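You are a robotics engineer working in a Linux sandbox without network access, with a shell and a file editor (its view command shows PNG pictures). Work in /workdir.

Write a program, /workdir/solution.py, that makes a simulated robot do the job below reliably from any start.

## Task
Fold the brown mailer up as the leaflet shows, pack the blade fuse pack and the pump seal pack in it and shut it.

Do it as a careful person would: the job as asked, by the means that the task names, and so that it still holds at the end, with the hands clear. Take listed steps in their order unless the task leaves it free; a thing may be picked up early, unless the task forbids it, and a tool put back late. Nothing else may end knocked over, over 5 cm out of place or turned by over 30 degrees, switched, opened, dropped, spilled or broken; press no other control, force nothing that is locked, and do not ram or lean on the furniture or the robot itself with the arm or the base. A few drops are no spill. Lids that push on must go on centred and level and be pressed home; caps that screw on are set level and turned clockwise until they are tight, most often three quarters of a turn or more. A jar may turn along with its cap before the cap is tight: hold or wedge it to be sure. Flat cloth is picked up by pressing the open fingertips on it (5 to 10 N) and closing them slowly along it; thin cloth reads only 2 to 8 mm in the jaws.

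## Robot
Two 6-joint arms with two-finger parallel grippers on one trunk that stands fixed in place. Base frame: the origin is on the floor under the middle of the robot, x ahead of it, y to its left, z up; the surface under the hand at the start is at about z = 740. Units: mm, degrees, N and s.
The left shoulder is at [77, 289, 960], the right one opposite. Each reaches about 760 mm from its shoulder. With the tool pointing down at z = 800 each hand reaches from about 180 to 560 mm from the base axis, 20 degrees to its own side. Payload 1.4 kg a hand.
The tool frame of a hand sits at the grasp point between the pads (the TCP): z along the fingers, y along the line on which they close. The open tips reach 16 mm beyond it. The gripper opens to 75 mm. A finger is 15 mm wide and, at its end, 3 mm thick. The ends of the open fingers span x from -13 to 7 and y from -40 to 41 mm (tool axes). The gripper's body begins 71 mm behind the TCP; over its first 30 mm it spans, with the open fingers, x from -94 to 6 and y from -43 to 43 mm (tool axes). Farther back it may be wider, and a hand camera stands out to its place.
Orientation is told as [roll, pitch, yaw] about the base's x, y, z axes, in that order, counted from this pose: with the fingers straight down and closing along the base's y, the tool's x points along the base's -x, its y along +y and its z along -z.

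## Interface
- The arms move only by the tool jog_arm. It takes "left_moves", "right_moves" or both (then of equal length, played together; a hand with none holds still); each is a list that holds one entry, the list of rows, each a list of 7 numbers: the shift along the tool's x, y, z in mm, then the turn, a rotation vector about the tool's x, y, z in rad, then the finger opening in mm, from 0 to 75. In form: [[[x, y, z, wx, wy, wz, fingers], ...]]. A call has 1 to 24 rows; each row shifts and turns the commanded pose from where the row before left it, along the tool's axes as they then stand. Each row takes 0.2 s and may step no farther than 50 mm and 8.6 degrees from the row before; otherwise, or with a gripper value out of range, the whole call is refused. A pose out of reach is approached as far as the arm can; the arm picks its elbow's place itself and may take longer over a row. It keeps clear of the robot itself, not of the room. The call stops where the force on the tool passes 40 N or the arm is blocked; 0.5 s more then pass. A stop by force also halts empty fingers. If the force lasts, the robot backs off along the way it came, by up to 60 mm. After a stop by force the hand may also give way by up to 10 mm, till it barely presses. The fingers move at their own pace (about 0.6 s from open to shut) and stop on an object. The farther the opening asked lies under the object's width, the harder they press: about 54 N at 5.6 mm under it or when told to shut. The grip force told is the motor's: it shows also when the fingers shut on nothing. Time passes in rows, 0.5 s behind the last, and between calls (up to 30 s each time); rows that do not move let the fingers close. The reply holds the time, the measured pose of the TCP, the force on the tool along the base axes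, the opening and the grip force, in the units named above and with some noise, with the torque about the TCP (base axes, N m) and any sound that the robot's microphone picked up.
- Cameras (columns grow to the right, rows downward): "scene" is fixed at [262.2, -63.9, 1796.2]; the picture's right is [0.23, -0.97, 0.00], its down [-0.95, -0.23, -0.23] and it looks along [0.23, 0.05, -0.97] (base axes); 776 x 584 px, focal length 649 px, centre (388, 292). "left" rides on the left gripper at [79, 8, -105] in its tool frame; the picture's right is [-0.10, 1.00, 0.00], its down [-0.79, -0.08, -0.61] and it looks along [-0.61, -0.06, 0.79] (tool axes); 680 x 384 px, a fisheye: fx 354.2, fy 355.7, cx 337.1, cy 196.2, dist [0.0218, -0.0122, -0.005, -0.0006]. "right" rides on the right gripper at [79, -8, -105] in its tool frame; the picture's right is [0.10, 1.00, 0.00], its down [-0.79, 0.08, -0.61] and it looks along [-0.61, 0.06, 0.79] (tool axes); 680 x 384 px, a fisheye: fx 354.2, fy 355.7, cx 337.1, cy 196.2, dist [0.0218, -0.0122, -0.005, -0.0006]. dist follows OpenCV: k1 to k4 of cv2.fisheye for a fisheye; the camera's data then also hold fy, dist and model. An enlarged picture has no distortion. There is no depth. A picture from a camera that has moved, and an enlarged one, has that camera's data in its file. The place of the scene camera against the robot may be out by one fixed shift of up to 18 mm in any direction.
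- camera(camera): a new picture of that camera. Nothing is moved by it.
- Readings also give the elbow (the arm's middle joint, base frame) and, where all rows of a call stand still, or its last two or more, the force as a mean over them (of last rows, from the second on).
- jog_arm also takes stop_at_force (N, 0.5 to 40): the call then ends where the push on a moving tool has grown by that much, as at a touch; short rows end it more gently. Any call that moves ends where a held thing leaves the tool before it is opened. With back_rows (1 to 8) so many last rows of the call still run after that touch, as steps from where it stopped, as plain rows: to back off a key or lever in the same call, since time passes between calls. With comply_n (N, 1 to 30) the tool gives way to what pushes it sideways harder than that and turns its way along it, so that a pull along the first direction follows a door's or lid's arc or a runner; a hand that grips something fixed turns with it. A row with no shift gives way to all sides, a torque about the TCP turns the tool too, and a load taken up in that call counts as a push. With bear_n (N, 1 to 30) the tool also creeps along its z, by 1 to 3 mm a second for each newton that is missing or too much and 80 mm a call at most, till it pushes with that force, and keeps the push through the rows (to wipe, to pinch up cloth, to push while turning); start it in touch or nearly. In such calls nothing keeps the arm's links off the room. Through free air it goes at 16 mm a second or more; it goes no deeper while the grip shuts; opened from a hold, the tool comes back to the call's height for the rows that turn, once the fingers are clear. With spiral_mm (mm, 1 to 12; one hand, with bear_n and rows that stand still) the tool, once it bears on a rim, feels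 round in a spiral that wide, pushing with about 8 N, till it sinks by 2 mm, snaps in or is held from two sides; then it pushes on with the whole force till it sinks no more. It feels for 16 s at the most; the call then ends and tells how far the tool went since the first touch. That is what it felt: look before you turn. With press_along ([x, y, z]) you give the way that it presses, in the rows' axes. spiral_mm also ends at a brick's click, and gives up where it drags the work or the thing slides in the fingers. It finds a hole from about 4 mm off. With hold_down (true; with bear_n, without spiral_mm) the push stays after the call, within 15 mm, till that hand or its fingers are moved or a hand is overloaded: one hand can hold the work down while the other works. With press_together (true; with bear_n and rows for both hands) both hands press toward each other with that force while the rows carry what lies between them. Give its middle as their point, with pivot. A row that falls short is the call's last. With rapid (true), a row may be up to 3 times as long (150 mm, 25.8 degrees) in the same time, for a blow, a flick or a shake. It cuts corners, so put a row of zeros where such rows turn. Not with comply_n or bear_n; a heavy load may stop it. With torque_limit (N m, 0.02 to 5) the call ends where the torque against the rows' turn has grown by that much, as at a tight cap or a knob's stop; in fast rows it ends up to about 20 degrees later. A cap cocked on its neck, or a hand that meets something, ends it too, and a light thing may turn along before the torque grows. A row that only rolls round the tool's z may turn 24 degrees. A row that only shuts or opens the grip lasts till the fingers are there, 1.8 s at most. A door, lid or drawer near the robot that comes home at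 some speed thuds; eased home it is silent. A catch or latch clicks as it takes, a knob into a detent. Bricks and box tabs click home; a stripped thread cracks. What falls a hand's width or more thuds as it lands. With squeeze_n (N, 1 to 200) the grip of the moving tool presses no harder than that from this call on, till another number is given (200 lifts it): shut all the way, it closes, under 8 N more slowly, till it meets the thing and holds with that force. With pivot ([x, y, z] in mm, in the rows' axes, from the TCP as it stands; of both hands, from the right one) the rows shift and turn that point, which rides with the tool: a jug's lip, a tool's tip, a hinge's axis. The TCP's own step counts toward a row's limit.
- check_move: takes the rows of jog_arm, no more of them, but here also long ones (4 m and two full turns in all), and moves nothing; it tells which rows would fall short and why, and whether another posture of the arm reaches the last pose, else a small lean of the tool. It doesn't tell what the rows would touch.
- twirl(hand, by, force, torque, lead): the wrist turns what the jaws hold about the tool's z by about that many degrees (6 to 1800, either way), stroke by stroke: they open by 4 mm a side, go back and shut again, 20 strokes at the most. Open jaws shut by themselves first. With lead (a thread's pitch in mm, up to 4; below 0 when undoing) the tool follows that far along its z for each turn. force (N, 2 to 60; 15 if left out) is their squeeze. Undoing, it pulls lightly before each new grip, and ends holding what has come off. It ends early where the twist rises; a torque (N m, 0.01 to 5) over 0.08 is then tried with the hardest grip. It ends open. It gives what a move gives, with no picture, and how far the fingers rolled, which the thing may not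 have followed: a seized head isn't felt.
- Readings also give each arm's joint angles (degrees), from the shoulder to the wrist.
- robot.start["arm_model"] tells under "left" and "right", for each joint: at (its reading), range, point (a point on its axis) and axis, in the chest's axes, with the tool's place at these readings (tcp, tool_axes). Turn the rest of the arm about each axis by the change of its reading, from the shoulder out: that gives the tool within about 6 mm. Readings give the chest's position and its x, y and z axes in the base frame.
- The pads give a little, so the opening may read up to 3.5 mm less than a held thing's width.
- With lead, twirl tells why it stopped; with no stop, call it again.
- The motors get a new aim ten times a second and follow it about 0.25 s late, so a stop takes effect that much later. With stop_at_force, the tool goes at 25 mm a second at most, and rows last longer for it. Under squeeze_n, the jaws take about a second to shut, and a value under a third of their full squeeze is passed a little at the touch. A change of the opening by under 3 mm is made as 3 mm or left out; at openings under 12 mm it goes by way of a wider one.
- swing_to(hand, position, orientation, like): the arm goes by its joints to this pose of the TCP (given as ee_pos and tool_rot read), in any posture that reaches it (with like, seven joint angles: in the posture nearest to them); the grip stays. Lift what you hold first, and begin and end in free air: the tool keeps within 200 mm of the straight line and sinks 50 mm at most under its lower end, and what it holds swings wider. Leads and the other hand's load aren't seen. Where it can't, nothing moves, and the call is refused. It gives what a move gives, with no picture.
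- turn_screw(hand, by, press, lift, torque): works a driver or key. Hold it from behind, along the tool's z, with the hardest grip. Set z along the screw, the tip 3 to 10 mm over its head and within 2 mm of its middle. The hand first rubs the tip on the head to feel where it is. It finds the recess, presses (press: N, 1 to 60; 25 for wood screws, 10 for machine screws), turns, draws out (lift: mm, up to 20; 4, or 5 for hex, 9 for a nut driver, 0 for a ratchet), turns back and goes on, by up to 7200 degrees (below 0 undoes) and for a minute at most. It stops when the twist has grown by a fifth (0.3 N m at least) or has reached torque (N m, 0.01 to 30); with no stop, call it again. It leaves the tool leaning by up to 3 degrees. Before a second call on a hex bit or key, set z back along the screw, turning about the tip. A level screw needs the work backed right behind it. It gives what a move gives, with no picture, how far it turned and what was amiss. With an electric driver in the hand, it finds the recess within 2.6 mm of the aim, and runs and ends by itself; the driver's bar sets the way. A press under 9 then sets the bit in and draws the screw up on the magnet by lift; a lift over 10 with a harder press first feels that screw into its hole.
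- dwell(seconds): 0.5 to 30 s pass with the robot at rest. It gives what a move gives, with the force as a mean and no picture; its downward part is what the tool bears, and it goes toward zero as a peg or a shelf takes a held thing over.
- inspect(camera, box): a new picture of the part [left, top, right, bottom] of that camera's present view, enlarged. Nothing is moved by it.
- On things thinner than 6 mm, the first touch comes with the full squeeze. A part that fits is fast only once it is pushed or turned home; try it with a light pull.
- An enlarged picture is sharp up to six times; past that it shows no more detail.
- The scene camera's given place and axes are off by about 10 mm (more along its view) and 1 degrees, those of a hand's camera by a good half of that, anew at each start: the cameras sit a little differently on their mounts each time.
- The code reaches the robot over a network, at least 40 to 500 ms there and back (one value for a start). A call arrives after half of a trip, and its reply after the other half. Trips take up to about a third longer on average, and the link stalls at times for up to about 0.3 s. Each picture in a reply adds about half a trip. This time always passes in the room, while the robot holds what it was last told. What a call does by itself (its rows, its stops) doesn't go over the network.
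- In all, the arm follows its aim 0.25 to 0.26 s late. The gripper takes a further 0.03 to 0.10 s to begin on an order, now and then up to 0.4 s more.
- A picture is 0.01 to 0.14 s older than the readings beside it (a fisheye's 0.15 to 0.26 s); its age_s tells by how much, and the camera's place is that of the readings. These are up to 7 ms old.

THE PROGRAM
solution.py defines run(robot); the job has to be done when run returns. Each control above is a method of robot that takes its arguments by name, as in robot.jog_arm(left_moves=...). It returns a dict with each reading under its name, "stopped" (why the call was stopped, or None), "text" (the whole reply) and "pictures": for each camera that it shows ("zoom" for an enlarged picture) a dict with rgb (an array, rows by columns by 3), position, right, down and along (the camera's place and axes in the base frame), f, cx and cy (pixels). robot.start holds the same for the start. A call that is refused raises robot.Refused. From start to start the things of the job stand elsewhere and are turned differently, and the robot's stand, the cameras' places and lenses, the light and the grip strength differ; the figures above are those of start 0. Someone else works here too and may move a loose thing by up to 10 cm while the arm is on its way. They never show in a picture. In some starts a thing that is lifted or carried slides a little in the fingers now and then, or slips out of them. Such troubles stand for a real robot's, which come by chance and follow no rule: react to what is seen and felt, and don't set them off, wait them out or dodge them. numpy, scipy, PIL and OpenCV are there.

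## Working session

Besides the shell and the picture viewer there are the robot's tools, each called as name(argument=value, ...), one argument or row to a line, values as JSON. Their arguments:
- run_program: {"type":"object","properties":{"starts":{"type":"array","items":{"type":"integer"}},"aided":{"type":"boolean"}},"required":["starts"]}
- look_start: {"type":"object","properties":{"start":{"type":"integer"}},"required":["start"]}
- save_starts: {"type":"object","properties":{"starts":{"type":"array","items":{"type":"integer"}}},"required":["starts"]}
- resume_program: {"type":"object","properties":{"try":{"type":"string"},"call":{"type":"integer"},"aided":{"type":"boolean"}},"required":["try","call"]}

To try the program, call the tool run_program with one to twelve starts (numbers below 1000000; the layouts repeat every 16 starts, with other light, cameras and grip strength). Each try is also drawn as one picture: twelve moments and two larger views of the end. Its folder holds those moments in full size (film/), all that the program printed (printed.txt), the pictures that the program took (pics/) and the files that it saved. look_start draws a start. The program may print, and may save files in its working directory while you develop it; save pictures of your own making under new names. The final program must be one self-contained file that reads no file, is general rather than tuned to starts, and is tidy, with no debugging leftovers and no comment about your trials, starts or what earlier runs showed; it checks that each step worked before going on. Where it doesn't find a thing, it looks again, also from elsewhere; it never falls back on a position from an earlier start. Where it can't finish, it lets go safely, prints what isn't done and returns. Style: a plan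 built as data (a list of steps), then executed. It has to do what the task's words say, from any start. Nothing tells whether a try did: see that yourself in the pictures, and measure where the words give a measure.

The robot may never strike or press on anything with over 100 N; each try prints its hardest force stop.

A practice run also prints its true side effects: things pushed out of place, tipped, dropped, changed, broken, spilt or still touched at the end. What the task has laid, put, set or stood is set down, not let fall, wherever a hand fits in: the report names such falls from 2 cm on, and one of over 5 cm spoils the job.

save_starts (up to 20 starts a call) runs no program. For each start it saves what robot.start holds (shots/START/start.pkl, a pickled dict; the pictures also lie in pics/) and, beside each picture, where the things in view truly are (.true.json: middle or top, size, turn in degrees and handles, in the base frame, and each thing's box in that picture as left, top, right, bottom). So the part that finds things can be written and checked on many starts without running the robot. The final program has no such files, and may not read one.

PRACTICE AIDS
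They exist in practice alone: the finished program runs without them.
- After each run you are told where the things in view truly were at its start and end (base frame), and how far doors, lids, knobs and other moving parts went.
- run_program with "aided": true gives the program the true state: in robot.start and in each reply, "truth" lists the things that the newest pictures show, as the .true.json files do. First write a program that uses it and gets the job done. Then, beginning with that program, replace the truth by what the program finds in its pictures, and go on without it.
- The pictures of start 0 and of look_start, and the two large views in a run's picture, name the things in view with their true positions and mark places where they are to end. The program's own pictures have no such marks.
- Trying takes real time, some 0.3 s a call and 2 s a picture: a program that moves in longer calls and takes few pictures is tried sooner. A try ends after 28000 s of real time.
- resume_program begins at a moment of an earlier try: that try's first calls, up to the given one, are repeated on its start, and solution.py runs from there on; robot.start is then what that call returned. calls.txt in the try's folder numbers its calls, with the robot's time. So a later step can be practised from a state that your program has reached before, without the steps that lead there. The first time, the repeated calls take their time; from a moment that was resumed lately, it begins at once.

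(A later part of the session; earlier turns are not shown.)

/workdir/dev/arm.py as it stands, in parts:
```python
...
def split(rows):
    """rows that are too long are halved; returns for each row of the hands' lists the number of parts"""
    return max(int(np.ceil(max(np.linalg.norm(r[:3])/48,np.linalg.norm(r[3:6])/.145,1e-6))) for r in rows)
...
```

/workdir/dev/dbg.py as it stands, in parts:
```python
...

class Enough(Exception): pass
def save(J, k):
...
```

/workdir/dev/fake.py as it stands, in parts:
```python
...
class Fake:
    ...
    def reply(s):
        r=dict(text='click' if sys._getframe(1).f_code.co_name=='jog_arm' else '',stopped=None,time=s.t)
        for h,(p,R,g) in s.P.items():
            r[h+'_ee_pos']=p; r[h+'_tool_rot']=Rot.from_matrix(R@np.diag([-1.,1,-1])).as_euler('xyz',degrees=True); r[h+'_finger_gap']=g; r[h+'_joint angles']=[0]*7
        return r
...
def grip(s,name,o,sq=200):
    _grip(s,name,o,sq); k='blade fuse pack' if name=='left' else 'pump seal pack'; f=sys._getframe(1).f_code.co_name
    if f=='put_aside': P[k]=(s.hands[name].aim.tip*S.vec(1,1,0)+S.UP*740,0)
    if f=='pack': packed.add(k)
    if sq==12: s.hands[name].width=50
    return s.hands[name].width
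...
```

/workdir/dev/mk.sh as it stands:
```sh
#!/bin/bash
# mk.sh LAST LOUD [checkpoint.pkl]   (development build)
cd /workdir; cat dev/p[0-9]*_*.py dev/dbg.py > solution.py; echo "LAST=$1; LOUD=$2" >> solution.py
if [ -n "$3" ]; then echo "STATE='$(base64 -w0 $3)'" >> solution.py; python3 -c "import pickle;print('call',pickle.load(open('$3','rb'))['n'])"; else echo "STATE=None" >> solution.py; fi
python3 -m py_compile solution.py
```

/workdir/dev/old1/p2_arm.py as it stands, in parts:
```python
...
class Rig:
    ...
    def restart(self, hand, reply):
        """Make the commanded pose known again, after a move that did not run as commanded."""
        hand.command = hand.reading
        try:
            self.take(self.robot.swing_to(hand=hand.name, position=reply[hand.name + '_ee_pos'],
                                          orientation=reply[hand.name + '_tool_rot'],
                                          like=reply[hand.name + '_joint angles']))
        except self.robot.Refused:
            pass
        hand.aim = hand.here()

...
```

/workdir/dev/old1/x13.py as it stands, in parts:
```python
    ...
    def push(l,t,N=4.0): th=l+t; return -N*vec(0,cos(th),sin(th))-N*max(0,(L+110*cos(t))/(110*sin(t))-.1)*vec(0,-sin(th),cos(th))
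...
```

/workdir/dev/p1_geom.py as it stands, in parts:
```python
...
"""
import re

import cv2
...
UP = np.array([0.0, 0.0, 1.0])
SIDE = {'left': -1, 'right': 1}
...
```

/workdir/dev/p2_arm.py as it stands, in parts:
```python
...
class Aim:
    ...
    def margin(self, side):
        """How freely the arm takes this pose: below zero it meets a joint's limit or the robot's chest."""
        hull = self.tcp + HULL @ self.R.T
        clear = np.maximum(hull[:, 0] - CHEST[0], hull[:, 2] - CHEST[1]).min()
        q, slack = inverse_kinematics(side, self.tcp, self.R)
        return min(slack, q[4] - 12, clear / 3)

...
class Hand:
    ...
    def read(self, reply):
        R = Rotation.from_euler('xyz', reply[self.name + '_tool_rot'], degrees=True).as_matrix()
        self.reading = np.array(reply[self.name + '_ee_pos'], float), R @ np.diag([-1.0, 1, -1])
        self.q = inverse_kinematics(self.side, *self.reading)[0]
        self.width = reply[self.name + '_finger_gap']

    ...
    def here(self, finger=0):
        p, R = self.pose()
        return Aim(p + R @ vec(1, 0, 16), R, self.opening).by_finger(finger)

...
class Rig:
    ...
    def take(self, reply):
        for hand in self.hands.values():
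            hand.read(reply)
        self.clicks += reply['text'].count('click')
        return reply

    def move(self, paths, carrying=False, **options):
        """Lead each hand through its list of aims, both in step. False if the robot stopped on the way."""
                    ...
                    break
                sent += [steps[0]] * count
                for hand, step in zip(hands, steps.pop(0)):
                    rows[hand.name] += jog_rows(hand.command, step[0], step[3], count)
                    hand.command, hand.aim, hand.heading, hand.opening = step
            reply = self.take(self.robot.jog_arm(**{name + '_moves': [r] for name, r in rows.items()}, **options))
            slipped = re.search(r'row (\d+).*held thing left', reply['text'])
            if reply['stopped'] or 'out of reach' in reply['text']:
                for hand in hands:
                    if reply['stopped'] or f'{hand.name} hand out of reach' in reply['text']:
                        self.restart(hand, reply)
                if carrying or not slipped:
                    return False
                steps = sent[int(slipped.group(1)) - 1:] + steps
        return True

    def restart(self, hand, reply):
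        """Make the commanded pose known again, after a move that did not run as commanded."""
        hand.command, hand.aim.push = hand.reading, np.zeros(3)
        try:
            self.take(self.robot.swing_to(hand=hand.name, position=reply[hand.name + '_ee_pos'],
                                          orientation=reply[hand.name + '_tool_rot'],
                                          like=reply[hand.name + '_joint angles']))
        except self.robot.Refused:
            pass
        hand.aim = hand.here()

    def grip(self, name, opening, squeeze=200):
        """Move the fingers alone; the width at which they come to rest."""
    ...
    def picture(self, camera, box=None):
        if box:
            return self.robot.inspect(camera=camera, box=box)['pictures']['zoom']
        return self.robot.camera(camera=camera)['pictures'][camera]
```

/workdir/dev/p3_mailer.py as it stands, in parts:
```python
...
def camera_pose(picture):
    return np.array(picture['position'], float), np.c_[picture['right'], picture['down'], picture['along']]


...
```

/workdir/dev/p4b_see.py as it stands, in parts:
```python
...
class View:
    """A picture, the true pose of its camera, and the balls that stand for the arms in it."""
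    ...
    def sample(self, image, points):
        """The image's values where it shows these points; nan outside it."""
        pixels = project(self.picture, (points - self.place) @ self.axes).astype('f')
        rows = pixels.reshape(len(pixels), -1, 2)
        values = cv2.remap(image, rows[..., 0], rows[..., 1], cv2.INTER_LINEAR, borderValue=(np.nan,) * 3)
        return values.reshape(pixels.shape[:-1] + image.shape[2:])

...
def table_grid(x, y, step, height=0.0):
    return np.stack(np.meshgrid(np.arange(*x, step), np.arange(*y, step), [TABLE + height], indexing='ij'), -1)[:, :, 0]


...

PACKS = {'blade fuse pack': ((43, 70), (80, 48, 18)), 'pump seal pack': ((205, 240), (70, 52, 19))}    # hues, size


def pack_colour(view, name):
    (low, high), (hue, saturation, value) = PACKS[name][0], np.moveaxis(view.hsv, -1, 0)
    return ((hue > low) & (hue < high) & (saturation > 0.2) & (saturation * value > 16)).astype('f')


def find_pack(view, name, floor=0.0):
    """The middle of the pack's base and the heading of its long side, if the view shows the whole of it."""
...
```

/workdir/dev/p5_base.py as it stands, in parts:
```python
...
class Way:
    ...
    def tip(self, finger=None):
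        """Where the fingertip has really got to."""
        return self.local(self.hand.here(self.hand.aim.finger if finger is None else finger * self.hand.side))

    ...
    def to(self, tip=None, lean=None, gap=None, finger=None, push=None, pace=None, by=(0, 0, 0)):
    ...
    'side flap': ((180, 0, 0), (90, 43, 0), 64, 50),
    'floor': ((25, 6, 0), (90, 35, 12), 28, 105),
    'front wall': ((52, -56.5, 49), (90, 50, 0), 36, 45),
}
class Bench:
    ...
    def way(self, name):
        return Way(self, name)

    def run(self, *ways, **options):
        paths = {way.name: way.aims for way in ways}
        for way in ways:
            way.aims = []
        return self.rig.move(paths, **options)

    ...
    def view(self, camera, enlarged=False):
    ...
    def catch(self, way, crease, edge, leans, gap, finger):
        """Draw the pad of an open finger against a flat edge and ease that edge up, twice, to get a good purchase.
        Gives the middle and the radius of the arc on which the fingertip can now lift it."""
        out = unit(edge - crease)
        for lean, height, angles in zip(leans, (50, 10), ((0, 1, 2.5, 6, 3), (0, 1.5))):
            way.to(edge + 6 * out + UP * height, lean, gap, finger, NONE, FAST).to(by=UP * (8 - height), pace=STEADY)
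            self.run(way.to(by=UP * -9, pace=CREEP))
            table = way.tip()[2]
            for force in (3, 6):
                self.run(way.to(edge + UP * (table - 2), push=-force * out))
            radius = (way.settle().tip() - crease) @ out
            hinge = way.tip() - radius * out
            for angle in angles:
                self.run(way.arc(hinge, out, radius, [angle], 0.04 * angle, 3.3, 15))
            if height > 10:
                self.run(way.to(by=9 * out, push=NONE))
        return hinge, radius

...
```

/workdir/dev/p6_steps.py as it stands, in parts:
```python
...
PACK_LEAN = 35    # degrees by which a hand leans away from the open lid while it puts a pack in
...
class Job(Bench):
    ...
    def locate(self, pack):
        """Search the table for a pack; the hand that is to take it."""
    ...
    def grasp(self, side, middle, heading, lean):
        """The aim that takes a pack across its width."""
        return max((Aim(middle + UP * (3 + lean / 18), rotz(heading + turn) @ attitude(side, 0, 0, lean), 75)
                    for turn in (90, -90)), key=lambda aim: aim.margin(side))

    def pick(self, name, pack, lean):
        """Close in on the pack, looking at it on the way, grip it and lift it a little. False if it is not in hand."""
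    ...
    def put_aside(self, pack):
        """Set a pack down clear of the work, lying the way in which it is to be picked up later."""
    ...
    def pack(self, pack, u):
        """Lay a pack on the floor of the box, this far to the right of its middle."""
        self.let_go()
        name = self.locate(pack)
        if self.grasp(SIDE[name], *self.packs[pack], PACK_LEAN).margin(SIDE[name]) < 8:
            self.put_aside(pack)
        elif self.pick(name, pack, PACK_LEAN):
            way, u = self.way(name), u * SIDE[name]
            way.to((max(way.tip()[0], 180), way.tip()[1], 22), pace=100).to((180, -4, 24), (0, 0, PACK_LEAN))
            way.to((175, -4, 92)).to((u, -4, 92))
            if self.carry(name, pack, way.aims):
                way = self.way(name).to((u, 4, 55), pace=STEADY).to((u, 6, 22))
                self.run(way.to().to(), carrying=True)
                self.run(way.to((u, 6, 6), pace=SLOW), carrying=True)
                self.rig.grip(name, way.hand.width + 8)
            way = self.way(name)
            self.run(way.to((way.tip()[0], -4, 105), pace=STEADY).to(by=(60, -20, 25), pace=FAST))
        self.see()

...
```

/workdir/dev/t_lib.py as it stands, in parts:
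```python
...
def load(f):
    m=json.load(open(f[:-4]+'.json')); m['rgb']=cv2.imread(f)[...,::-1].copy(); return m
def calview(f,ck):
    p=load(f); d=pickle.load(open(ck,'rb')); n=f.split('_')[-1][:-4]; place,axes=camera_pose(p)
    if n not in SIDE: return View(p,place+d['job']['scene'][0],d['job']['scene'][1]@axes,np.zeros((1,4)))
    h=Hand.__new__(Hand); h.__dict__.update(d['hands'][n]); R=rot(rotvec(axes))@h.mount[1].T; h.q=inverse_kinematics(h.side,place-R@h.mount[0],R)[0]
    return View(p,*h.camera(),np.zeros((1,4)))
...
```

View /workdir/runs/070_start12/film.png

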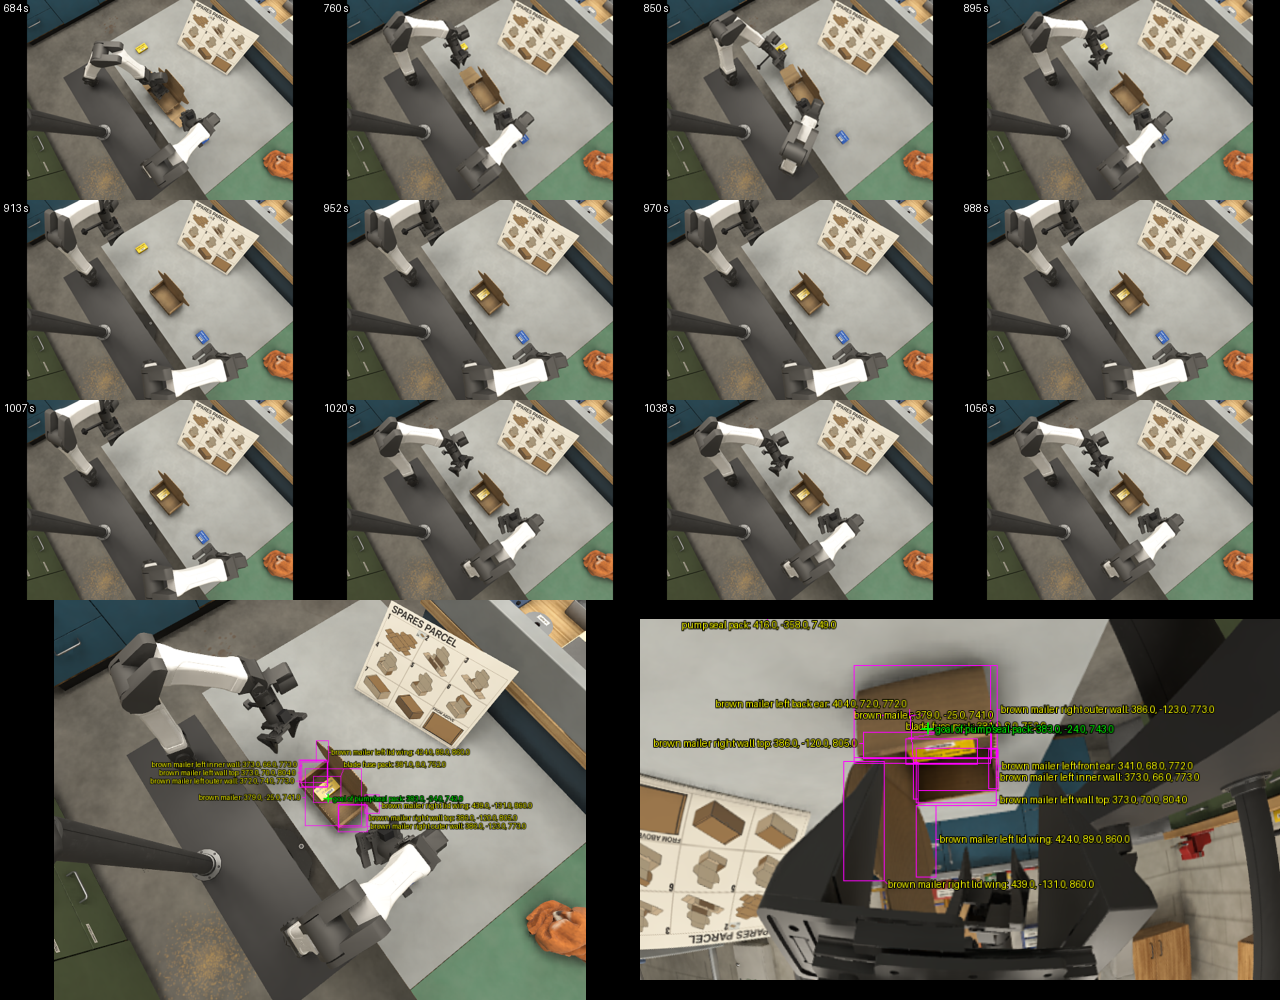

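```bash
cd /workdir; ls runs/070_start12/pics | sed -n 1,200p | tr '\n' ' '; cat dev/mont.py; sed -n 1,40p dev/t_lib.py
```

```text
395_right.json 395_right.png 398_zoom.json 398_zoom.png 399_left.json 399_left.png 400_right.json 400_right.png 404_zoom.json 404_zoom.png 405_right.json 405_right.png 438_zoom.json 438_zoom.png 439_left.json 439_left.png 440_right.json 440_right.png 446_zoom.json 446_zoom.png 447_left.json 447_left.png 448_right.json 448_right.png 452_zoom.json 452_zoom.png 453_left.json 453_left.png 473_zoom.json 473_zoom.png 474_left.json 474_left.png 493_zoom.json 493_zoom.png 494_left.json 494_left.png 527_zoom.json 527_zoom.png 528_left.json 528_left.png 529_right.json 529_right.png 535_zoom.json 535_zoom.png 536_left.json 536_left.png 537_right.json 537_right.png 538_zoom.json 538_zoom.png 539_left.json 539_left.png 540_right.json 540_right.png 541_scene.json 541_scene.png 542_left.json 542_left.png 543_right.json 543_right.png 545_scene.json 545_scene.png 548_left.json 548_left.png 550_left.json 550_left.png 564_zoom.json 564_zoom.png 565_left.json 565_left.png 566_right.json 566_right.png 567_zoom.json 567_zoom.png 568_zoom.json 568_zoom.png 569_left.json 569_left.png 570_right.json 570_right.png 571_scene.json 571_scene.png 572_left.json 572_left.png 573_right.json 573_right.png 575_scene.json 575_scene.png 578_right.json 578_right.png 581_zoom.json 581_zoom.png 582_left.json 582_left.png 583_right.json 583_right.png 584_zoom.json 584_zoom.png 585_left.json 585_left.png 586_right.json 586_right.png 587_scene.json 587_scene.png 588_left.json 588_left.png 589_right.json 589_right.png 591_scene.json 591_scene.png 594_right.json 594_right.png 597_zoom.json 597_zoom.png 598_left.json 598_left.png 599_right.json 599_right.png 600_zoom.json 600_zoom.png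 601_left.json 601_left.png 602_right.json 602_right.png 603_scene.json 603_scene.png 604_left.json 604_left.png 605_right.json 605_right.png 607_scene.json 607_scene.png 610_right.json 610_right.png 613_zoom.json 613_zoom.png 614_left.json 614_left.png 615_right.json 615_right.png 616_zoom.json 616_zoom.png 617_left.json 617_left.png 618_right.json 618_right.png 619_scene.json 619_scene.png 620_left.json 620_left.png 621_right.json 621_right.png 623_scene.json 623_scene.png 626_right.json 626_right.png 629_zoom.json 629_zoom.png 630_left.json 630_left.png 631_right.json 631_right.png 632_zoom.json 632_zoom.png 633_left.json 633_left.png 634_right.json 634_right.png 635_scene.json 635_scene.png 636_left.json 636_left.png 637_right.json 637_right.png 639_scene.json 639_scene.png 642_right.json 642_right.png 645_zoom.json 645_zoom.png 646_left.json 646_left.png 647_right.json 647_right.png 648_zoom.json 648_zoom.png 649_left.json 649_left.png 650_right.json 650_right.png 651_scene.json 651_scene.png 652_left.json 652_left.png 653_right.json 653_right.png 655_scene.json 655_scene.png 658_right.json 658_right.png import sys,cv2,numpy as np,os
# mont.py out cols scale files...
out,cols,sc=sys.argv[1],int(sys.argv[2]),float(sys.argv[3]); fs=sys.argv[4:]
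ims=[cv2.resize(cv2.imread(f),None,fx=sc,fy=sc,interpolation=cv2.INTER_AREA if sc<1 else cv2.INTER_CUBIC) for f in fs]
W=max(i.shape[1] for i in ims)
rows=[]
for r in range(0,len(ims),cols):
    H=max(i.shape[0] for i in ims[r:r+cols]); row=np.zeros((H,W*cols,3),np.uint8)
    for k,i in enumerate(ims[r:r+cols]):
        row[:i.shape[0],k*W:k*W+i.shape[1]]=i
        cv2.putText(row,os.path.basename(fs[r+k])[:-4],(k*W+4,14),0,0.5,(0,255,255),1)
    rows.append(row)
cv2.imwrite(out,np.vstack(rows))
import sys,pickle,json,glob,time
for f in ('p1_geom','p2_arm','p3_mailer','p4_vision','p4b_see'): exec(open(f'/workdir/dev/{f}.py').read())
np.set_printoptions(precision=1,suppress=True,linewidth=200)
def overlay(v,S,zoom=1):
    im=cv2.resize(v.picture['rgb'][...,::-1],None,fx=zoom,fy=zoom,interpolation=cv2.INTER_CUBIC).copy()
    marks,across,outline,st=v.edges(S,3)
    px=project(v.picture,(S.points[marks]-v.place)@v.axes)
    for p,o,s in zip(px,outline,st.max(1) if len(marks) else []):
        cv2.circle(im,tuple(np.int32(np.round((p+.5)*zoom-.5))),1,((0,255,0) if o else (255,255,0)) if s>.5 else ((0,0,255) if o else (255,0,255)),-1)
    return im
def short(n): return {'front': 'F', 'back': 'B', 'lid': 'lid', 'tuck': 'tk'}.get(n) or (('e' + n.split()[1][0].upper()) if 'ear' in n else n.split()[1][0]) + n[0].upper()
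def load(f):
    m=json.load(open(f[:-4]+'.json')); m['rgb']=cv2.imread(f)[...,::-1].copy(); return m
def calview(f,ck):
    p=load(f); d=pickle.load(open(ck,'rb')); n=f.split('_')[-1][:-4]; place,axes=camera_pose(p)
    if n not in SIDE: return View(p,place+d['job']['scene'][0],d['job']['scene'][1]@axes,np.zeros((1,4)))
    h=Hand.__new__(Hand); h.__dict__.update(d['hands'][n]); R=rot(rotvec(axes))@h.mount[1].T; h.q=inverse_kinematics(h.side,place-R@h.mount[0],R)[0]
    return View(p,*h.camera(),np.zeros((1,4)))
def unpack(d):
    return [View({**v['meta'],'rgb':cv2.imdecode(v['png'],1)},v['place'],v['axes'],v['balls']) for v in d['views']]
```

```bash
cd /workdir; python3 dev/mont.py /tmp/m.png 2 0.9 runs/070_start12/pics/{548_left,550_left,578_right,575_scene}.png
```

```text
(no output)
```

View /tmp/m.png

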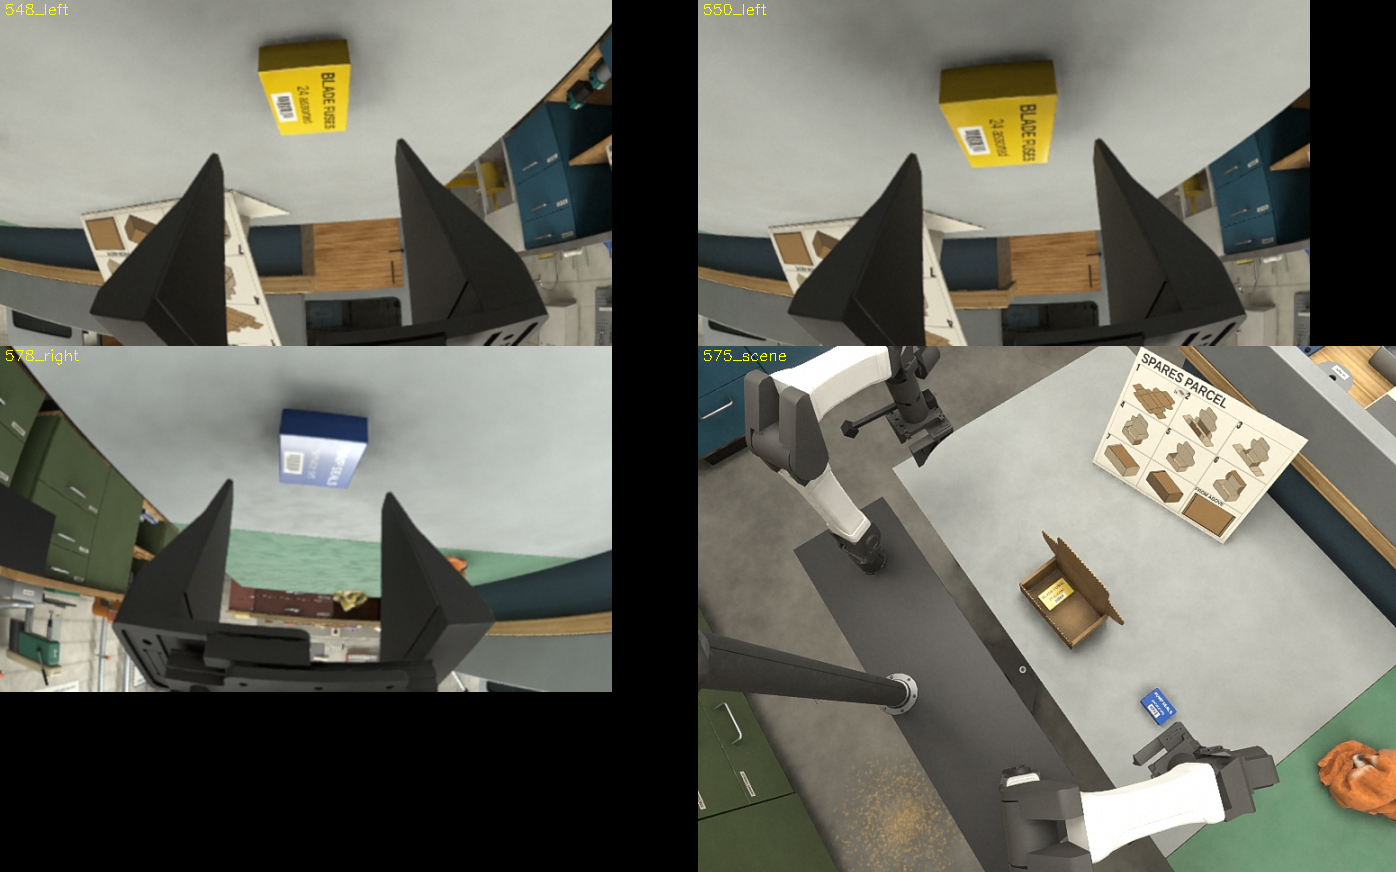

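```bash
cd /workdir; cat > /tmp/t.py <<'E'
exec(open('/workdir/dev/t_lib.py').read())
v=calview('runs/070_start12/pics/578_right.png','runs/070_start12/ck_24.pkl')
im=v.picture['rgb'][55:170,295:425,::-1]
s=v.hsv[55:170,295:425]
out=[im, np.uint8(np.clip(s[...,1]*255/0.3,0,255))[...,None].repeat(3,2), np.uint8(pack_colour(v,'pump seal pack')[55:170,295:425]*255)[...,None].repeat(3,2)]
cv2.imwrite('/tmp/m.png',cv2.resize(np.hstack(out),None,fx=3.5,fy=3.5,interpolation=cv2.INTER_NEAREST))
for y in (80,100,110,120,135,148,160): print(y,[tuple(np.round(v.hsv[y,x]*(1,100,1)).astype(int).tolist()) for x in (300,315,325,345,365,385,400,420)])
print(find_pack(v,'pump seal pack'))
E
python3 /tmp/t.py
```

```text
Traceback (most recent call last):
  File "/tmp/t.py", line 2, in <module>
    v=calview('runs/070_start12/pics/578_right.png','runs/070_start12/ck_24.pkl')
  File "<string>", line 18, in calview
  File "<string>", line 153, in camera
  File "<string>", line 146, in pose
  File "<string>", line 143, in joints
AttributeError: 'dict' object has no attribute 'point'
```

View /tmp/m.png

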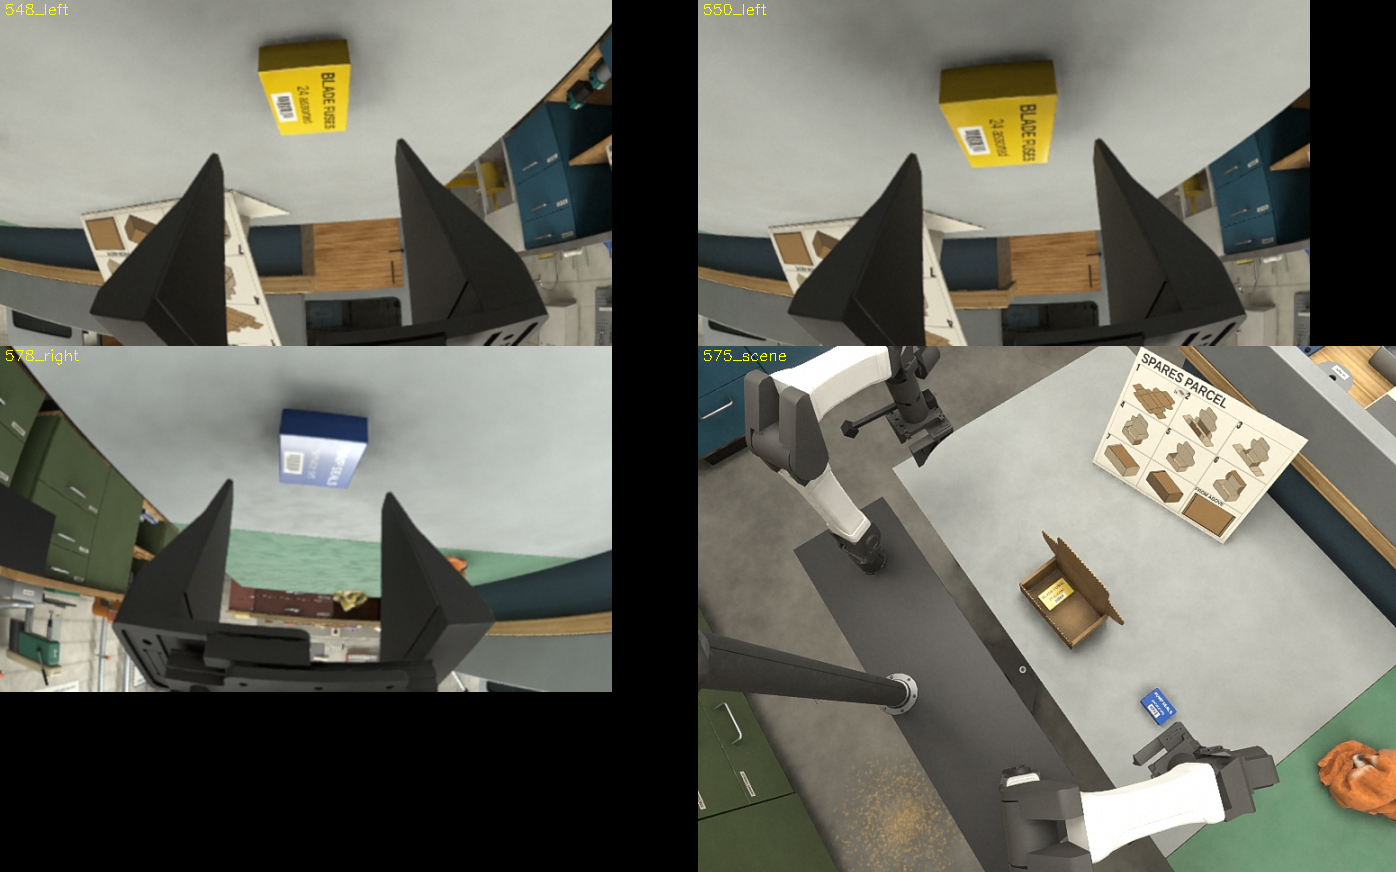

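```bash
cd /workdir; sed -i "s/h.__dict__.update(d\['hands'\]\[n\]); R=/h.__dict__.update(d['hands'][n]); h.aim=Aim(**{**h.aim,'push':(0,0,0)}); R=/" dev/t_lib.py; python3 /tmp/t.py
```

```text
80 [(7, 1, 113), (224, 58, 69), (223, 59, 73), (223, 60, 75), (222, 60, 73), (222, 62, 76), (223, 50, 70), (165, 0, 145)]
100 [(36, 2, 110), (242, 8, 235), (239, 9, 225), (228, 27, 129), (223, 56, 89), (223, 61, 93), (222, 62, 92), (232, 0, 138)]
110 [(37, 1, 125), (243, 7, 236), (244, 7, 244), (247, 6, 252), (242, 7, 259), (265, 4, 261), (236, 5, 261), (300, 0, 144)]
120 [(29, 1, 138), (249, 4, 222), (6, 2, 230), (237, 8, 226), (239, 9, 242), (243, 4, 261), (234, 7, 255), (74, 1, 149)]
135 [(329, 0, 170), (243, 5, 219), (8, 3, 192), (232, 14, 208), (232, 16, 211), (233, 16, 224), (307, 0, 159), (32, 0, 169)]
148 [(300, 1, 180), (230, 26, 195), (229, 26, 197), (229, 25, 197), (232, 14, 233), (230, 23, 215), (352, 0, 179), (299, 0, 177)]
160 [(267, 1, 185), (294, 0, 190), (283, 0, 181), (30, 0, 192), (264, 1, 190), (238, 3, 184), (326, 0, 181), (337, 1, 182)]
None
```

```bash
cd /workdir; python3 - <<'E'
def sub(p,a,b):
    s=open(p).read(); assert s.count(a)==1,(p,a,s.count(a)); open(p,'w').write(s.replace(a,b))
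p='dev/p4b_see.py'; s=open(p).read()
s=s[:s.index("def pack_colour")]+'''def pack_colour(view, name, least=0.2):
    """Where the picture has the pack's hue and at least this saturation."""
    (low, high), (hue, saturation, value) = PACKS[name][0], np.moveaxis(view.hsv, -1, 0)
    return ((hue > low) & (hue < high) & (saturation > least) & (saturation * value > 6 + 50 * least)).astype('f')


def find_pack(view, name):
    """The middle of the pack's base and the heading of its long side, if the view shows the whole of it."""
    length, width, height = PACKS[name][1]
    grids = [table_grid((130, 700), (-700, 600), 1.5, level) for level in (0, height)]
    for least in (0.2, 0.1, 0.045):    # glare may pale its top
        hulls, colour = [], pack_colour(view, name, least)
        for grid in grids:
            mask = cv2.morphologyEx(np.uint8(view.sample(colour, grid) > 0.5), cv2.MORPH_CLOSE, np.ones((7, 7)))
            contours = cv2.findContours(mask, cv2.RETR_EXTERNAL, cv2.CHAIN_APPROX_SIMPLE)[0]
            hulls.append([cv2.convexHull(line).astype('f') * 1.5 for line in contours if cv2.contourArea(line) > 700])
        for base, top in itertools.product(*hulls):
            area, common = cv2.intersectConvexConvex(base, top)
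            if area > 0.75 * length * width:
                (y, x), sides, turn = cv2.minAreaRect(common)
                if np.abs(np.sort(sides) - (width, length)).max() < 8:
                    return grids[0][0, 0] + (x, y, 0), -turn + 90 * (sides[0] > sides[1])
    return None
'''
s=s.replace("((205, 240), (70, 52, 19))","((205, 255), (70, 52, 19))")
open(p,'w').write(s)
sub('dev/p1_geom.py','import re\n','import itertools\nimport re\n')
sub('dev/p2_arm.py','''                for hand in hands:
                    if reply['stopped'] or f'{hand.name} hand out of reach' in reply['text']:
                        self.restart(hand, reply)
''','''                for hand in self.hands.values():
                    if reply['stopped'] or f'{hand.name} hand out of reach' in reply['text']:
                        self.restart(hand, reply, resume=hand not in hands)
''')
sub('dev/p2_arm.py','''    def restart(self, hand, reply):
        """Make the commanded pose known again, after a move that did not run as commanded."""
        hand.command, hand.aim.push = hand.reading, np.zeros(3)
''','''    def restart(self, hand, reply, resume):
        """Make the commanded pose known again, after a move that did not run as commanded; resume: push on as before."""
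        aim, hand.command = hand.aim, hand.reading
        hand.aim = hand.here()
''')
sub('dev/p2_arm.py','''            pass
        hand.aim = hand.here()
''','''            pass
        if resume and aim.push.any():
            self.move({hand.name: [aim]})
''')
sub('dev/p5_base.py','''            for force in (3, 6):
                self.run(way.to(edge + UP * (table - 2), push=-force * out))
''','''            for force in (3, 6, 8):
                if force < 8 or (way.tip() - edge) @ out > 5:
                    self.run(way.to(edge + UP * (table - 2), push=-force * out))
''')
sub('dev/p5_base.py',"""    'floor': ((25, 6, 0), (90, 35, 12), 28, 105),\n""","")
E
sed -n '/def restart/,/def grip/p' dev/p2_arm.py; python3 /tmp/t.py | tail -1
cat > /tmp/t2.py <<'E'
exec(open('/workdir/dev/t_lib.py').read())
import os
for f in sorted(glob.glob('shots/*/pics/*scene.png'),key=lambda s:int(s.split('/')[1])):
    p=load(f); v=View(p,*camera_pose(p),np.zeros((1,4))); T={t['name']:t for t in json.load(open(f[:-4]+'.true.json'))} if isinstance(json.load(open(f[:-4]+'.true.json')),list) else None
    if T is None: print(json.load(open(f[:-4]+'.true.json')).keys()); break
    o=''
    for n in PACKS:
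        r=find_pack(v,n); t=T.get(n)
        o+=f" | {None if r is None else (r[0][:2]-(t['centre'][:2] if t else 0)).round()} {'seen' if t else 'hidden'}"
    print(f.split('/')[1],o)
E
python3 /tmp/t2.py
```

```text
    def restart(self, hand, reply, resume):
        """Make the commanded pose known again, after a move that did not run as commanded; resume: push on as before."""
        aim, hand.command = hand.aim, hand.reading
        hand.aim = hand.here()
        try:
            self.take(self.robot.swing_to(hand=hand.name, position=reply[hand.name + '_ee_pos'],
                                          orientation=reply[hand.name + '_tool_rot'],
                                          like=reply[hand.name + '_joint angles']))
        except self.robot.Refused:
            pass
        if resume and aim.push.any():
            self.move({hand.name: [aim]})

    def grip(self, name, opening, squeeze=200):
(array([ 418.8, -364.8,  740. ]), -90.0)
dict_keys(['time_s', 'things'])
```

```bash
cd /workdir; python3 - <<'E'
def sub(p,a,b):
    s=open(p).read(); assert s.count(a)==1,(p,a,s.count(a)); open(p,'w').write(s.replace(a,b))
sub('dev/p2_arm.py','''        aim, hand.command = hand.aim, hand.reading
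        hand.aim = hand.here()
''','''        hand.command = hand.reading
''')
sub('dev/p2_arm.py','''            pass
        if resume and''','''            pass
        aim, hand.aim = hand.aim, hand.here()
        if resume and''')
sub('dev/dbg.py',"class Enough(Exception): pass","HOLDS['floor'] = ((25, 6, 0), (90, 35, 12), 28, 105)")
sub('dev/p6_steps.py','''        if self.grasp(SIDE[name], *self.packs[pack], PACK_LEAN).margin(SIDE[name]) < 8:
            self.put_aside(pack)
        elif self.pick(name, pack, PACK_LEAN):
''','''        if self.grasp(SIDE[name], *self.packs[pack], PACK_LEAN).margin(SIDE[name]) < 8 or not self.pick(name, pack, PACK_LEAN):
            self.locate(pack)
            self.put_aside(pack)
        else:
''')
E
sed -i "s/json.load(open(f\[:-4\]+'.true.json'))} if isinstance(json.load(open(f\[:-4\]+'.true.json')),list) else None/json.load(open(f[:-4]+'.true.json'))['things']}/" /tmp/t2.py; python3 /tmp/t2.py
dev/mk.sh 99 0 runs/062_start12/ck_18.pkl; python3 dev/fake.py 12 | tail -12
```

```text
0  | [ 3. 15.] seen | [9. 8.] seen
1  | [-18.  -4.] seen | [-23. -14.] seen
2  | [ -6. -11.] seen | [-14.  -7.] seen
3  | [ 20. -11.] seen | [ 28. -10.] seen
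4  | None seen | [-6.  3.] seen
5  | [ 1. -2.] seen | [5. 2.] seen
6  | [3. 8.] seen | None seen
7  | [10. -7.] seen | [14. -1.] seen
8  | None seen | [-24.  15.] seen
9  | [-11.  -9.] seen | [-8.  7.] seen
10  | None seen | [ 5. 19.] seen
11  | None seen | [-2. 11.] seen
12  | None seen | [10.  0.] seen
13  | None seen | [23. 12.] seen
14  | [-32.  30.] seen | [-24.  31.] seen
15  | [  8. -30.] seen | None seen
call 348
  !! shut_lid:1552 right body vs tuck 7 wp0
  !! shut_lid:1552 right body vs lid -1 wp0
  !! shut_lid:1552 right body vs tuck 1 wp0
  !! shut_lid:1552 right body vs lid -1 wp0
  !! shut_lid:1552 right body vs tuck 1 wp0
  !! shut_lid:1552 right body vs lid -1 wp0
  !! shut_lid:1552 right body vs tuck 1 wp0
  !! shut_lid:1553 right body vs lid -1 wp0
  !! shut_lid:1553 right body vs tuck 1 wp0
  !! release:950 right body vs lid -1 wp0
  !! release:950 right body vs tuck 0 wp1
steps 0 1 3+ 4 6 7 8 9 10 13 14 17 18 19 20 21 22 23 24 25 26 27 28 29 30 31 32 DONE t=939
```

resume_program(
  try="062_start12",
  call=348,
  aided=true,
)

```text
start 12: the program ran to its end; ended at 1251 s after 298 calls; force stops 0; side effects: spares box front is still touched; picture: runs/071_start12/film.png
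truly, at the start (base frame, mm): brown mailer middle [423.0, -52.0, 741.0], turned -79.0 degrees; blade fuse pack middle [403.0, 315.0, 749.0], turned -10.0 degrees; brown mailer inside top [427.0, -51.0, 743.0], turned -79.0 degrees; pump seal pack middle [416.0, -358.0, 749.0], turned -89.0 degrees; brown mailer right front ear middle [360.0, -186.0, 741.0], turned to -0.0 degrees (shut 90.0, open 0.0); brown mailer left front ear middle [316.0, 50.0, 741.0], turned to -0.0 degrees (shut 90.0, open 0.0); brown mailer left wall top middle [393.0, 110.0, 741.0], turned to 0.0 degrees (shut 90.0, open 0.0); brown mailer left outer wall middle [399.0, 76.0, 741.0], turned to -0.0 degrees (shut 90.0, open 0.0); brown mailer left inner wall middle [386.0, 144.0, 741.0], turned to 0.0 degrees (shut 90.0, open 0.0); brown mailer right outer wall middle [447.0, -180.0, 741.0], turned to -0.0 degrees (shut 90.0, open 0.0); brown mailer right wall top middle [454.0, -214.0, 741.0], turned to 0.0 degrees (shut 90.0, open 0.0); brown mailer front wall middle [337.0, -68.0, 741.0], turned to 0.0 degrees (shut 90.0, open 0.0); brown mailer right inner wall middle [460.0, -248.0, 741.0], turned to 0.0 degrees (shut 90.0, open 0.0); brown mailer left back ear middle [486.0, 82.0, 741.0], turned to 0.0 degrees (shut 90.0, open 0.0); brown mailer right back ear middle [531.0, -154.0, 741.0], turned to 0.0 degrees (shut 90.0, open 0.0); brown mailer back wall middle [510.0, -35.0, 741.0], turned to -0.0 degrees (shut 90.0, open 0.0)
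truly, at the end (base frame, mm): brown mailer middle [385.0, -9.0, 742.0], turned -87.0 degrees; blade fuse pack middle [384.0, 23.0, 752.0], turned 2.0 degrees; brown mailer inside top [389.0, -8.0, 743.0], turned -87.0 degrees; pump seal pack middle [392.0, -44.0, 753.0], turned 3.0 degrees; brown mailer left wall top middle [380.0, 87.0, 804.0], turned to 92.4 degrees (shut 90.0, open 0.0); brown mailer left inner wall middle [380.0, 83.0, 773.0], turned to 87.0 degrees (shut 90.0, open 0.0); brown mailer left outer wall middle [380.0, 90.0, 773.0], turned to 89.6 degrees (shut 90.0, open 0.0); brown mailer front wall middle [329.0, -11.0, 773.0], turned to 90.5 degrees (shut 90.0, open 0.0); brown mailer left lid wing middle [412.0, 78.0, 859.0], turned to 94.4 degrees (shut 90.0, open 0.0); brown mailer back wall middle [442.0, -6.0, 773.0], turned to 89.4 degrees (shut 90.0, open 0.0); brown mailer right lid wing middle [420.0, -94.0, 859.0], turned to 90.4 degrees (shut 90.0, open 0.0); brown mailer right wall top middle [390.0, -104.0, 805.0], turned to 83.7 degrees (shut 90.0, open 0.0); brown mailer lid middle [439.0, -6.0, 859.0], turned to 3.4 degrees (shut 90.0, open 0.0); brown mailer right outer wall middle [390.0, -107.0, 773.0], turned to 89.6 degrees (shut 90.0, open 0.0); brown mailer right front ear middle [359.0, -105.0, 771.0], turned to 89.5 degrees (shut 90.0, open 0.0); brown mailer right inner wall middle [390.0, -100.0, 774.0], turned to 95.6 degrees (shut 90.0, open 0.0)
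truly, parts that move: brown mailer right front ear turns from 90 (shut) to 0 (open) degrees: -0 at the start, -0 to 90.1 on the way, 89.5 at the end; brown mailer left front ear turns from 90 (shut) to 0 (open) degrees: -0 at the start, -0 to 91.7 on the way, 89.5 at the end; brown mailer left wall top turns from 90 (shut) to 0 (open) degrees: 0 at the start, -0.3 to 99.2 on the way, 92.4 at the end; brown mailer left outer wall turns from 90 (shut) to 0 (open) degrees: -0 at the start, -0 to 90.4 on the way, 89.6 at the end; brown mailer left inner wall turns from 90 (shut) to 0 (open) degrees: 0 at the start, 0 to 110.9 on the way, 87 at the end; brown mailer right outer wall turns from 90 (shut) to 0 (open) degrees: -0 at the start, -0 to 90.4 on the way, 89.6 at the end; brown mailer right wall top turns from 90 (shut) to 0 (open) degrees: 0 at the start, 0 to 83.9 on the way, 83.7 at the end; brown mailer front wall turns from 90 (shut) to 0 (open) degrees: 0 at the start, 0 to 91 on the way, 90.5 at the end
FAILED 30 fold the tuck flap call 646: could not fold the tuck flap | ['lid=2 tk=71 wL=102(94) wR=88(90) tR=90(84) iR=90(96)', 'tk=72 wL=101(94) tR=90(84) iR=90(96)', 'tk=69 wL=102(94) tR=90(84) iR=90(96)']
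steps 18 19 20 21 22 23 24 25 26 27 28 29 30++  t=1251
```

run_program(
  starts=[3],
  aided=true,
)

```text
start 3: the program ran to its end; ended at 836 s after 390 calls; force stops 1, the hardest at 40 N; side effects: spares box front is still touched; picture: runs/072_start3/film.png
truly, at the start (base frame, mm): brown mailer middle [467.0, -24.0, 741.0], turned -118.0 degrees; blade fuse pack middle [490.0, 350.0, 749.0], turned 86.0 degrees; brown mailer inside top [471.0, -26.0, 743.0], turned -118.0 degrees; pump seal pack middle [501.0, -398.0, 749.0], turned -61.0 degrees; brown mailer right inner wall middle [375.0, -200.0, 741.0], turned to 0.0 degrees (shut 90.0, open 0.0); brown mailer right wall top middle [391.0, -170.0, 741.0], turned to 0.0 degrees (shut 90.0, open 0.0); brown mailer right outer wall middle [407.0, -139.0, 741.0], turned to -0.0 degrees (shut 90.0, open 0.0); brown mailer right front ear middle [335.0, -90.0, 741.0], turned to -0.0 degrees (shut 90.0, open 0.0); brown mailer left front ear middle [446.0, 123.0, 741.0], turned to -0.0 degrees (shut 90.0, open 0.0); brown mailer right back ear middle [488.0, -170.0, 741.0], turned to 0.0 degrees (shut 90.0, open 0.0); brown mailer front wall middle [390.0, 17.0, 741.0], turned to 0.0 degrees (shut 90.0, open 0.0); brown mailer left outer wall middle [528.0, 91.0, 741.0], turned to -0.0 degrees (shut 90.0, open 0.0); brown mailer left wall top middle [544.0, 122.0, 741.0], turned to 0.0 degrees (shut 90.0, open 0.0); brown mailer left inner wall middle [560.0, 153.0, 741.0], turned to 0.0 degrees (shut 90.0, open 0.0); brown mailer right lid wing middle [571.0, -203.0, 741.0], turned to 0.0 degrees (shut 90.0, open 0.0); brown mailer back wall middle [546.0, -65.0, 741.0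], turned to -0.0 degrees (shut 90.0, open 0.0)
truly, at the end (base frame, mm): brown mailer middle [353.0, 24.0, 742.0], turned -103.0 degrees; blade fuse pack middle [490.0, 350.0, 749.0], turned 86.0 degrees; brown mailer inside top [357.0, 23.0, 743.0], turned -103.0 degrees; pump seal pack middle [501.0, -398.0, 749.0], turned -61.0 degrees; brown mailer right wall top middle [332.0, -69.0, 805.0], turned to 82.4 degrees (shut 90.0, open 0.0); brown mailer right inner wall middle [333.0, -65.0, 774.0], turned to 96.9 degrees (shut 90.0, open 0.0); brown mailer right outer wall middle [332.0, -72.0, 773.0], turned to 89.6 degrees (shut 90.0, open 0.0); brown mailer front wall middle [298.0, 37.0, 773.0], turned to 89.5 degrees (shut 90.0, open 0.0); brown mailer right back ear middle [364.0, -76.0, 772.0], turned to 89.5 degrees (shut 90.0, open 0.0); brown mailer left lid wing middle [430.0, 120.0, 860.0], turned to 0.2 degrees (shut 90.0, open 0.0); brown mailer right lid wing middle [381.0, -95.0, 860.0], turned to 1.3 degrees (shut 90.0, open 0.0); brown mailer back wall middle [409.0, 12.0, 773.0], turned to 88.3 degrees (shut 90.0, open 0.0); brown mailer left inner wall middle [397.0, 219.0, 742.0], turned to 0.2 degrees (shut 90.0, open 0.0); brown mailer lid middle [406.0, 13.0, 859.0], turned to 6.8 degrees (shut 90.0, open 0.0); brown mailer left wall top middle [389.0, 185.0, 742.0], turned to -0.1 degrees (shut 90.0, open 0.0); brown mailer left front ear middle [343.0, 123.0, 772.0], turned to 92.7 degrees (shut 90.0, open 0.0)
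truly, parts that move: brown mailer right inner wall turns from 90 (shut) to 0 (open) degrees: 0 at the start, 0 to 110.8 on the way, 96.9 at the end; brown mailer right wall top turns from 90 (shut) to 0 (open) degrees: 0 at the start, -0.4 to 89.6 on the way, 82.4 at the end; brown mailer right outer wall turns from 90 (shut) to 0 (open) degrees: -0 at the start, -0 to 90.5 on the way, 89.6 at the end; brown mailer right front ear turns from 90 (shut) to 0 (open) degrees: -0 at the start, -11.3 to 152.9 on the way, 89.5 at the end; brown mailer left front ear turns from 90 (shut) to 0 (open) degrees: -0 at the start, -11.3 to 155.2 on the way, 92.7 at the end; brown mailer right back ear turns from 90 (shut) to 0 (open) degrees: 0 at the start, -7.7 to 156.7 on the way, 89.5 at the end; brown mailer front wall turns from 90 (shut) to 0 (open) degrees: 0 at the start, 0 to 141.8 on the way, 89.5 at the end; brown mailer left outer wall turns from 90 (shut) to 0 (open) degrees: -0 at the start, -0 to 1.1 on the way, 0.1 at the end
  >>#346 stopped in row 1 (right hand): the force on the tool passed its limit at 40 N (the readings are from after the stop); the commanded pose is now the measured one
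  >>#374 stopped in row 5 (right hand): the arm was blocked; the commanded pose is now the measured one
FAILED 20 lift the left side call 390: the right hand gets no hold on the front wall | ['F=91 tR=90(82) iR=90(97)', 'eBL=85 tR=90(82) iR=90(97)', 'tR=90(82) iR=90(97)', 'tR=90(82) iR=90(97)']
steps 0 3++ 4 6 7 8 9 10 11 12 13 14 15 16 17 18 19 20  t=835
```

```bash
cd /workdir; ls -ld --time-style=full-iso runs/07*; for r in runs/07[12]*; do ls -l --time-style=full-iso $r | sed -n 2,5p; done
```

```text
drwxr-xr-x 4 agent agent 4096 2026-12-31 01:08:16.879506609 +0000 runs/070_start12
drwxr-xr-x 4 agent agent 4096 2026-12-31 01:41:15.339601192 +0000 runs/071_start12
drwxr-xr-x 4 agent agent 4096 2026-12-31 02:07:51.783677512 +0000 runs/072_start3
-rw-r--r-- 1 agent agent   12687 1970-01-01 00:00:00.000000000 +0000 calls.txt
-rw-r--r-- 1 agent agent    9309 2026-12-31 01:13:11.778123859 +0000 ck_18.pkl
-rw-r--r-- 1 agent agent    9241 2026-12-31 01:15:51.078037884 +0000 ck_19.pkl
-rw-r--r-- 1 agent agent    9279 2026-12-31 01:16:09.705100981 +0000 ck_20.pkl
-rw-r--r-- 1 agent agent    7537 1970-01-01 00:00:00.000000000 +0000 calls.txt
-rw-r--r-- 1 agent agent    6450 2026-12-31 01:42:06.543528207 +0000 ck_00.pkl
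-rw-r--r-- 1 agent agent    9035 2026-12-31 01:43:45.771789039 +0000 ck_01.pkl
-rw-r--r-- 1 agent agent    9119 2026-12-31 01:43:47.259608455 +0000 ck_02.pkl
```

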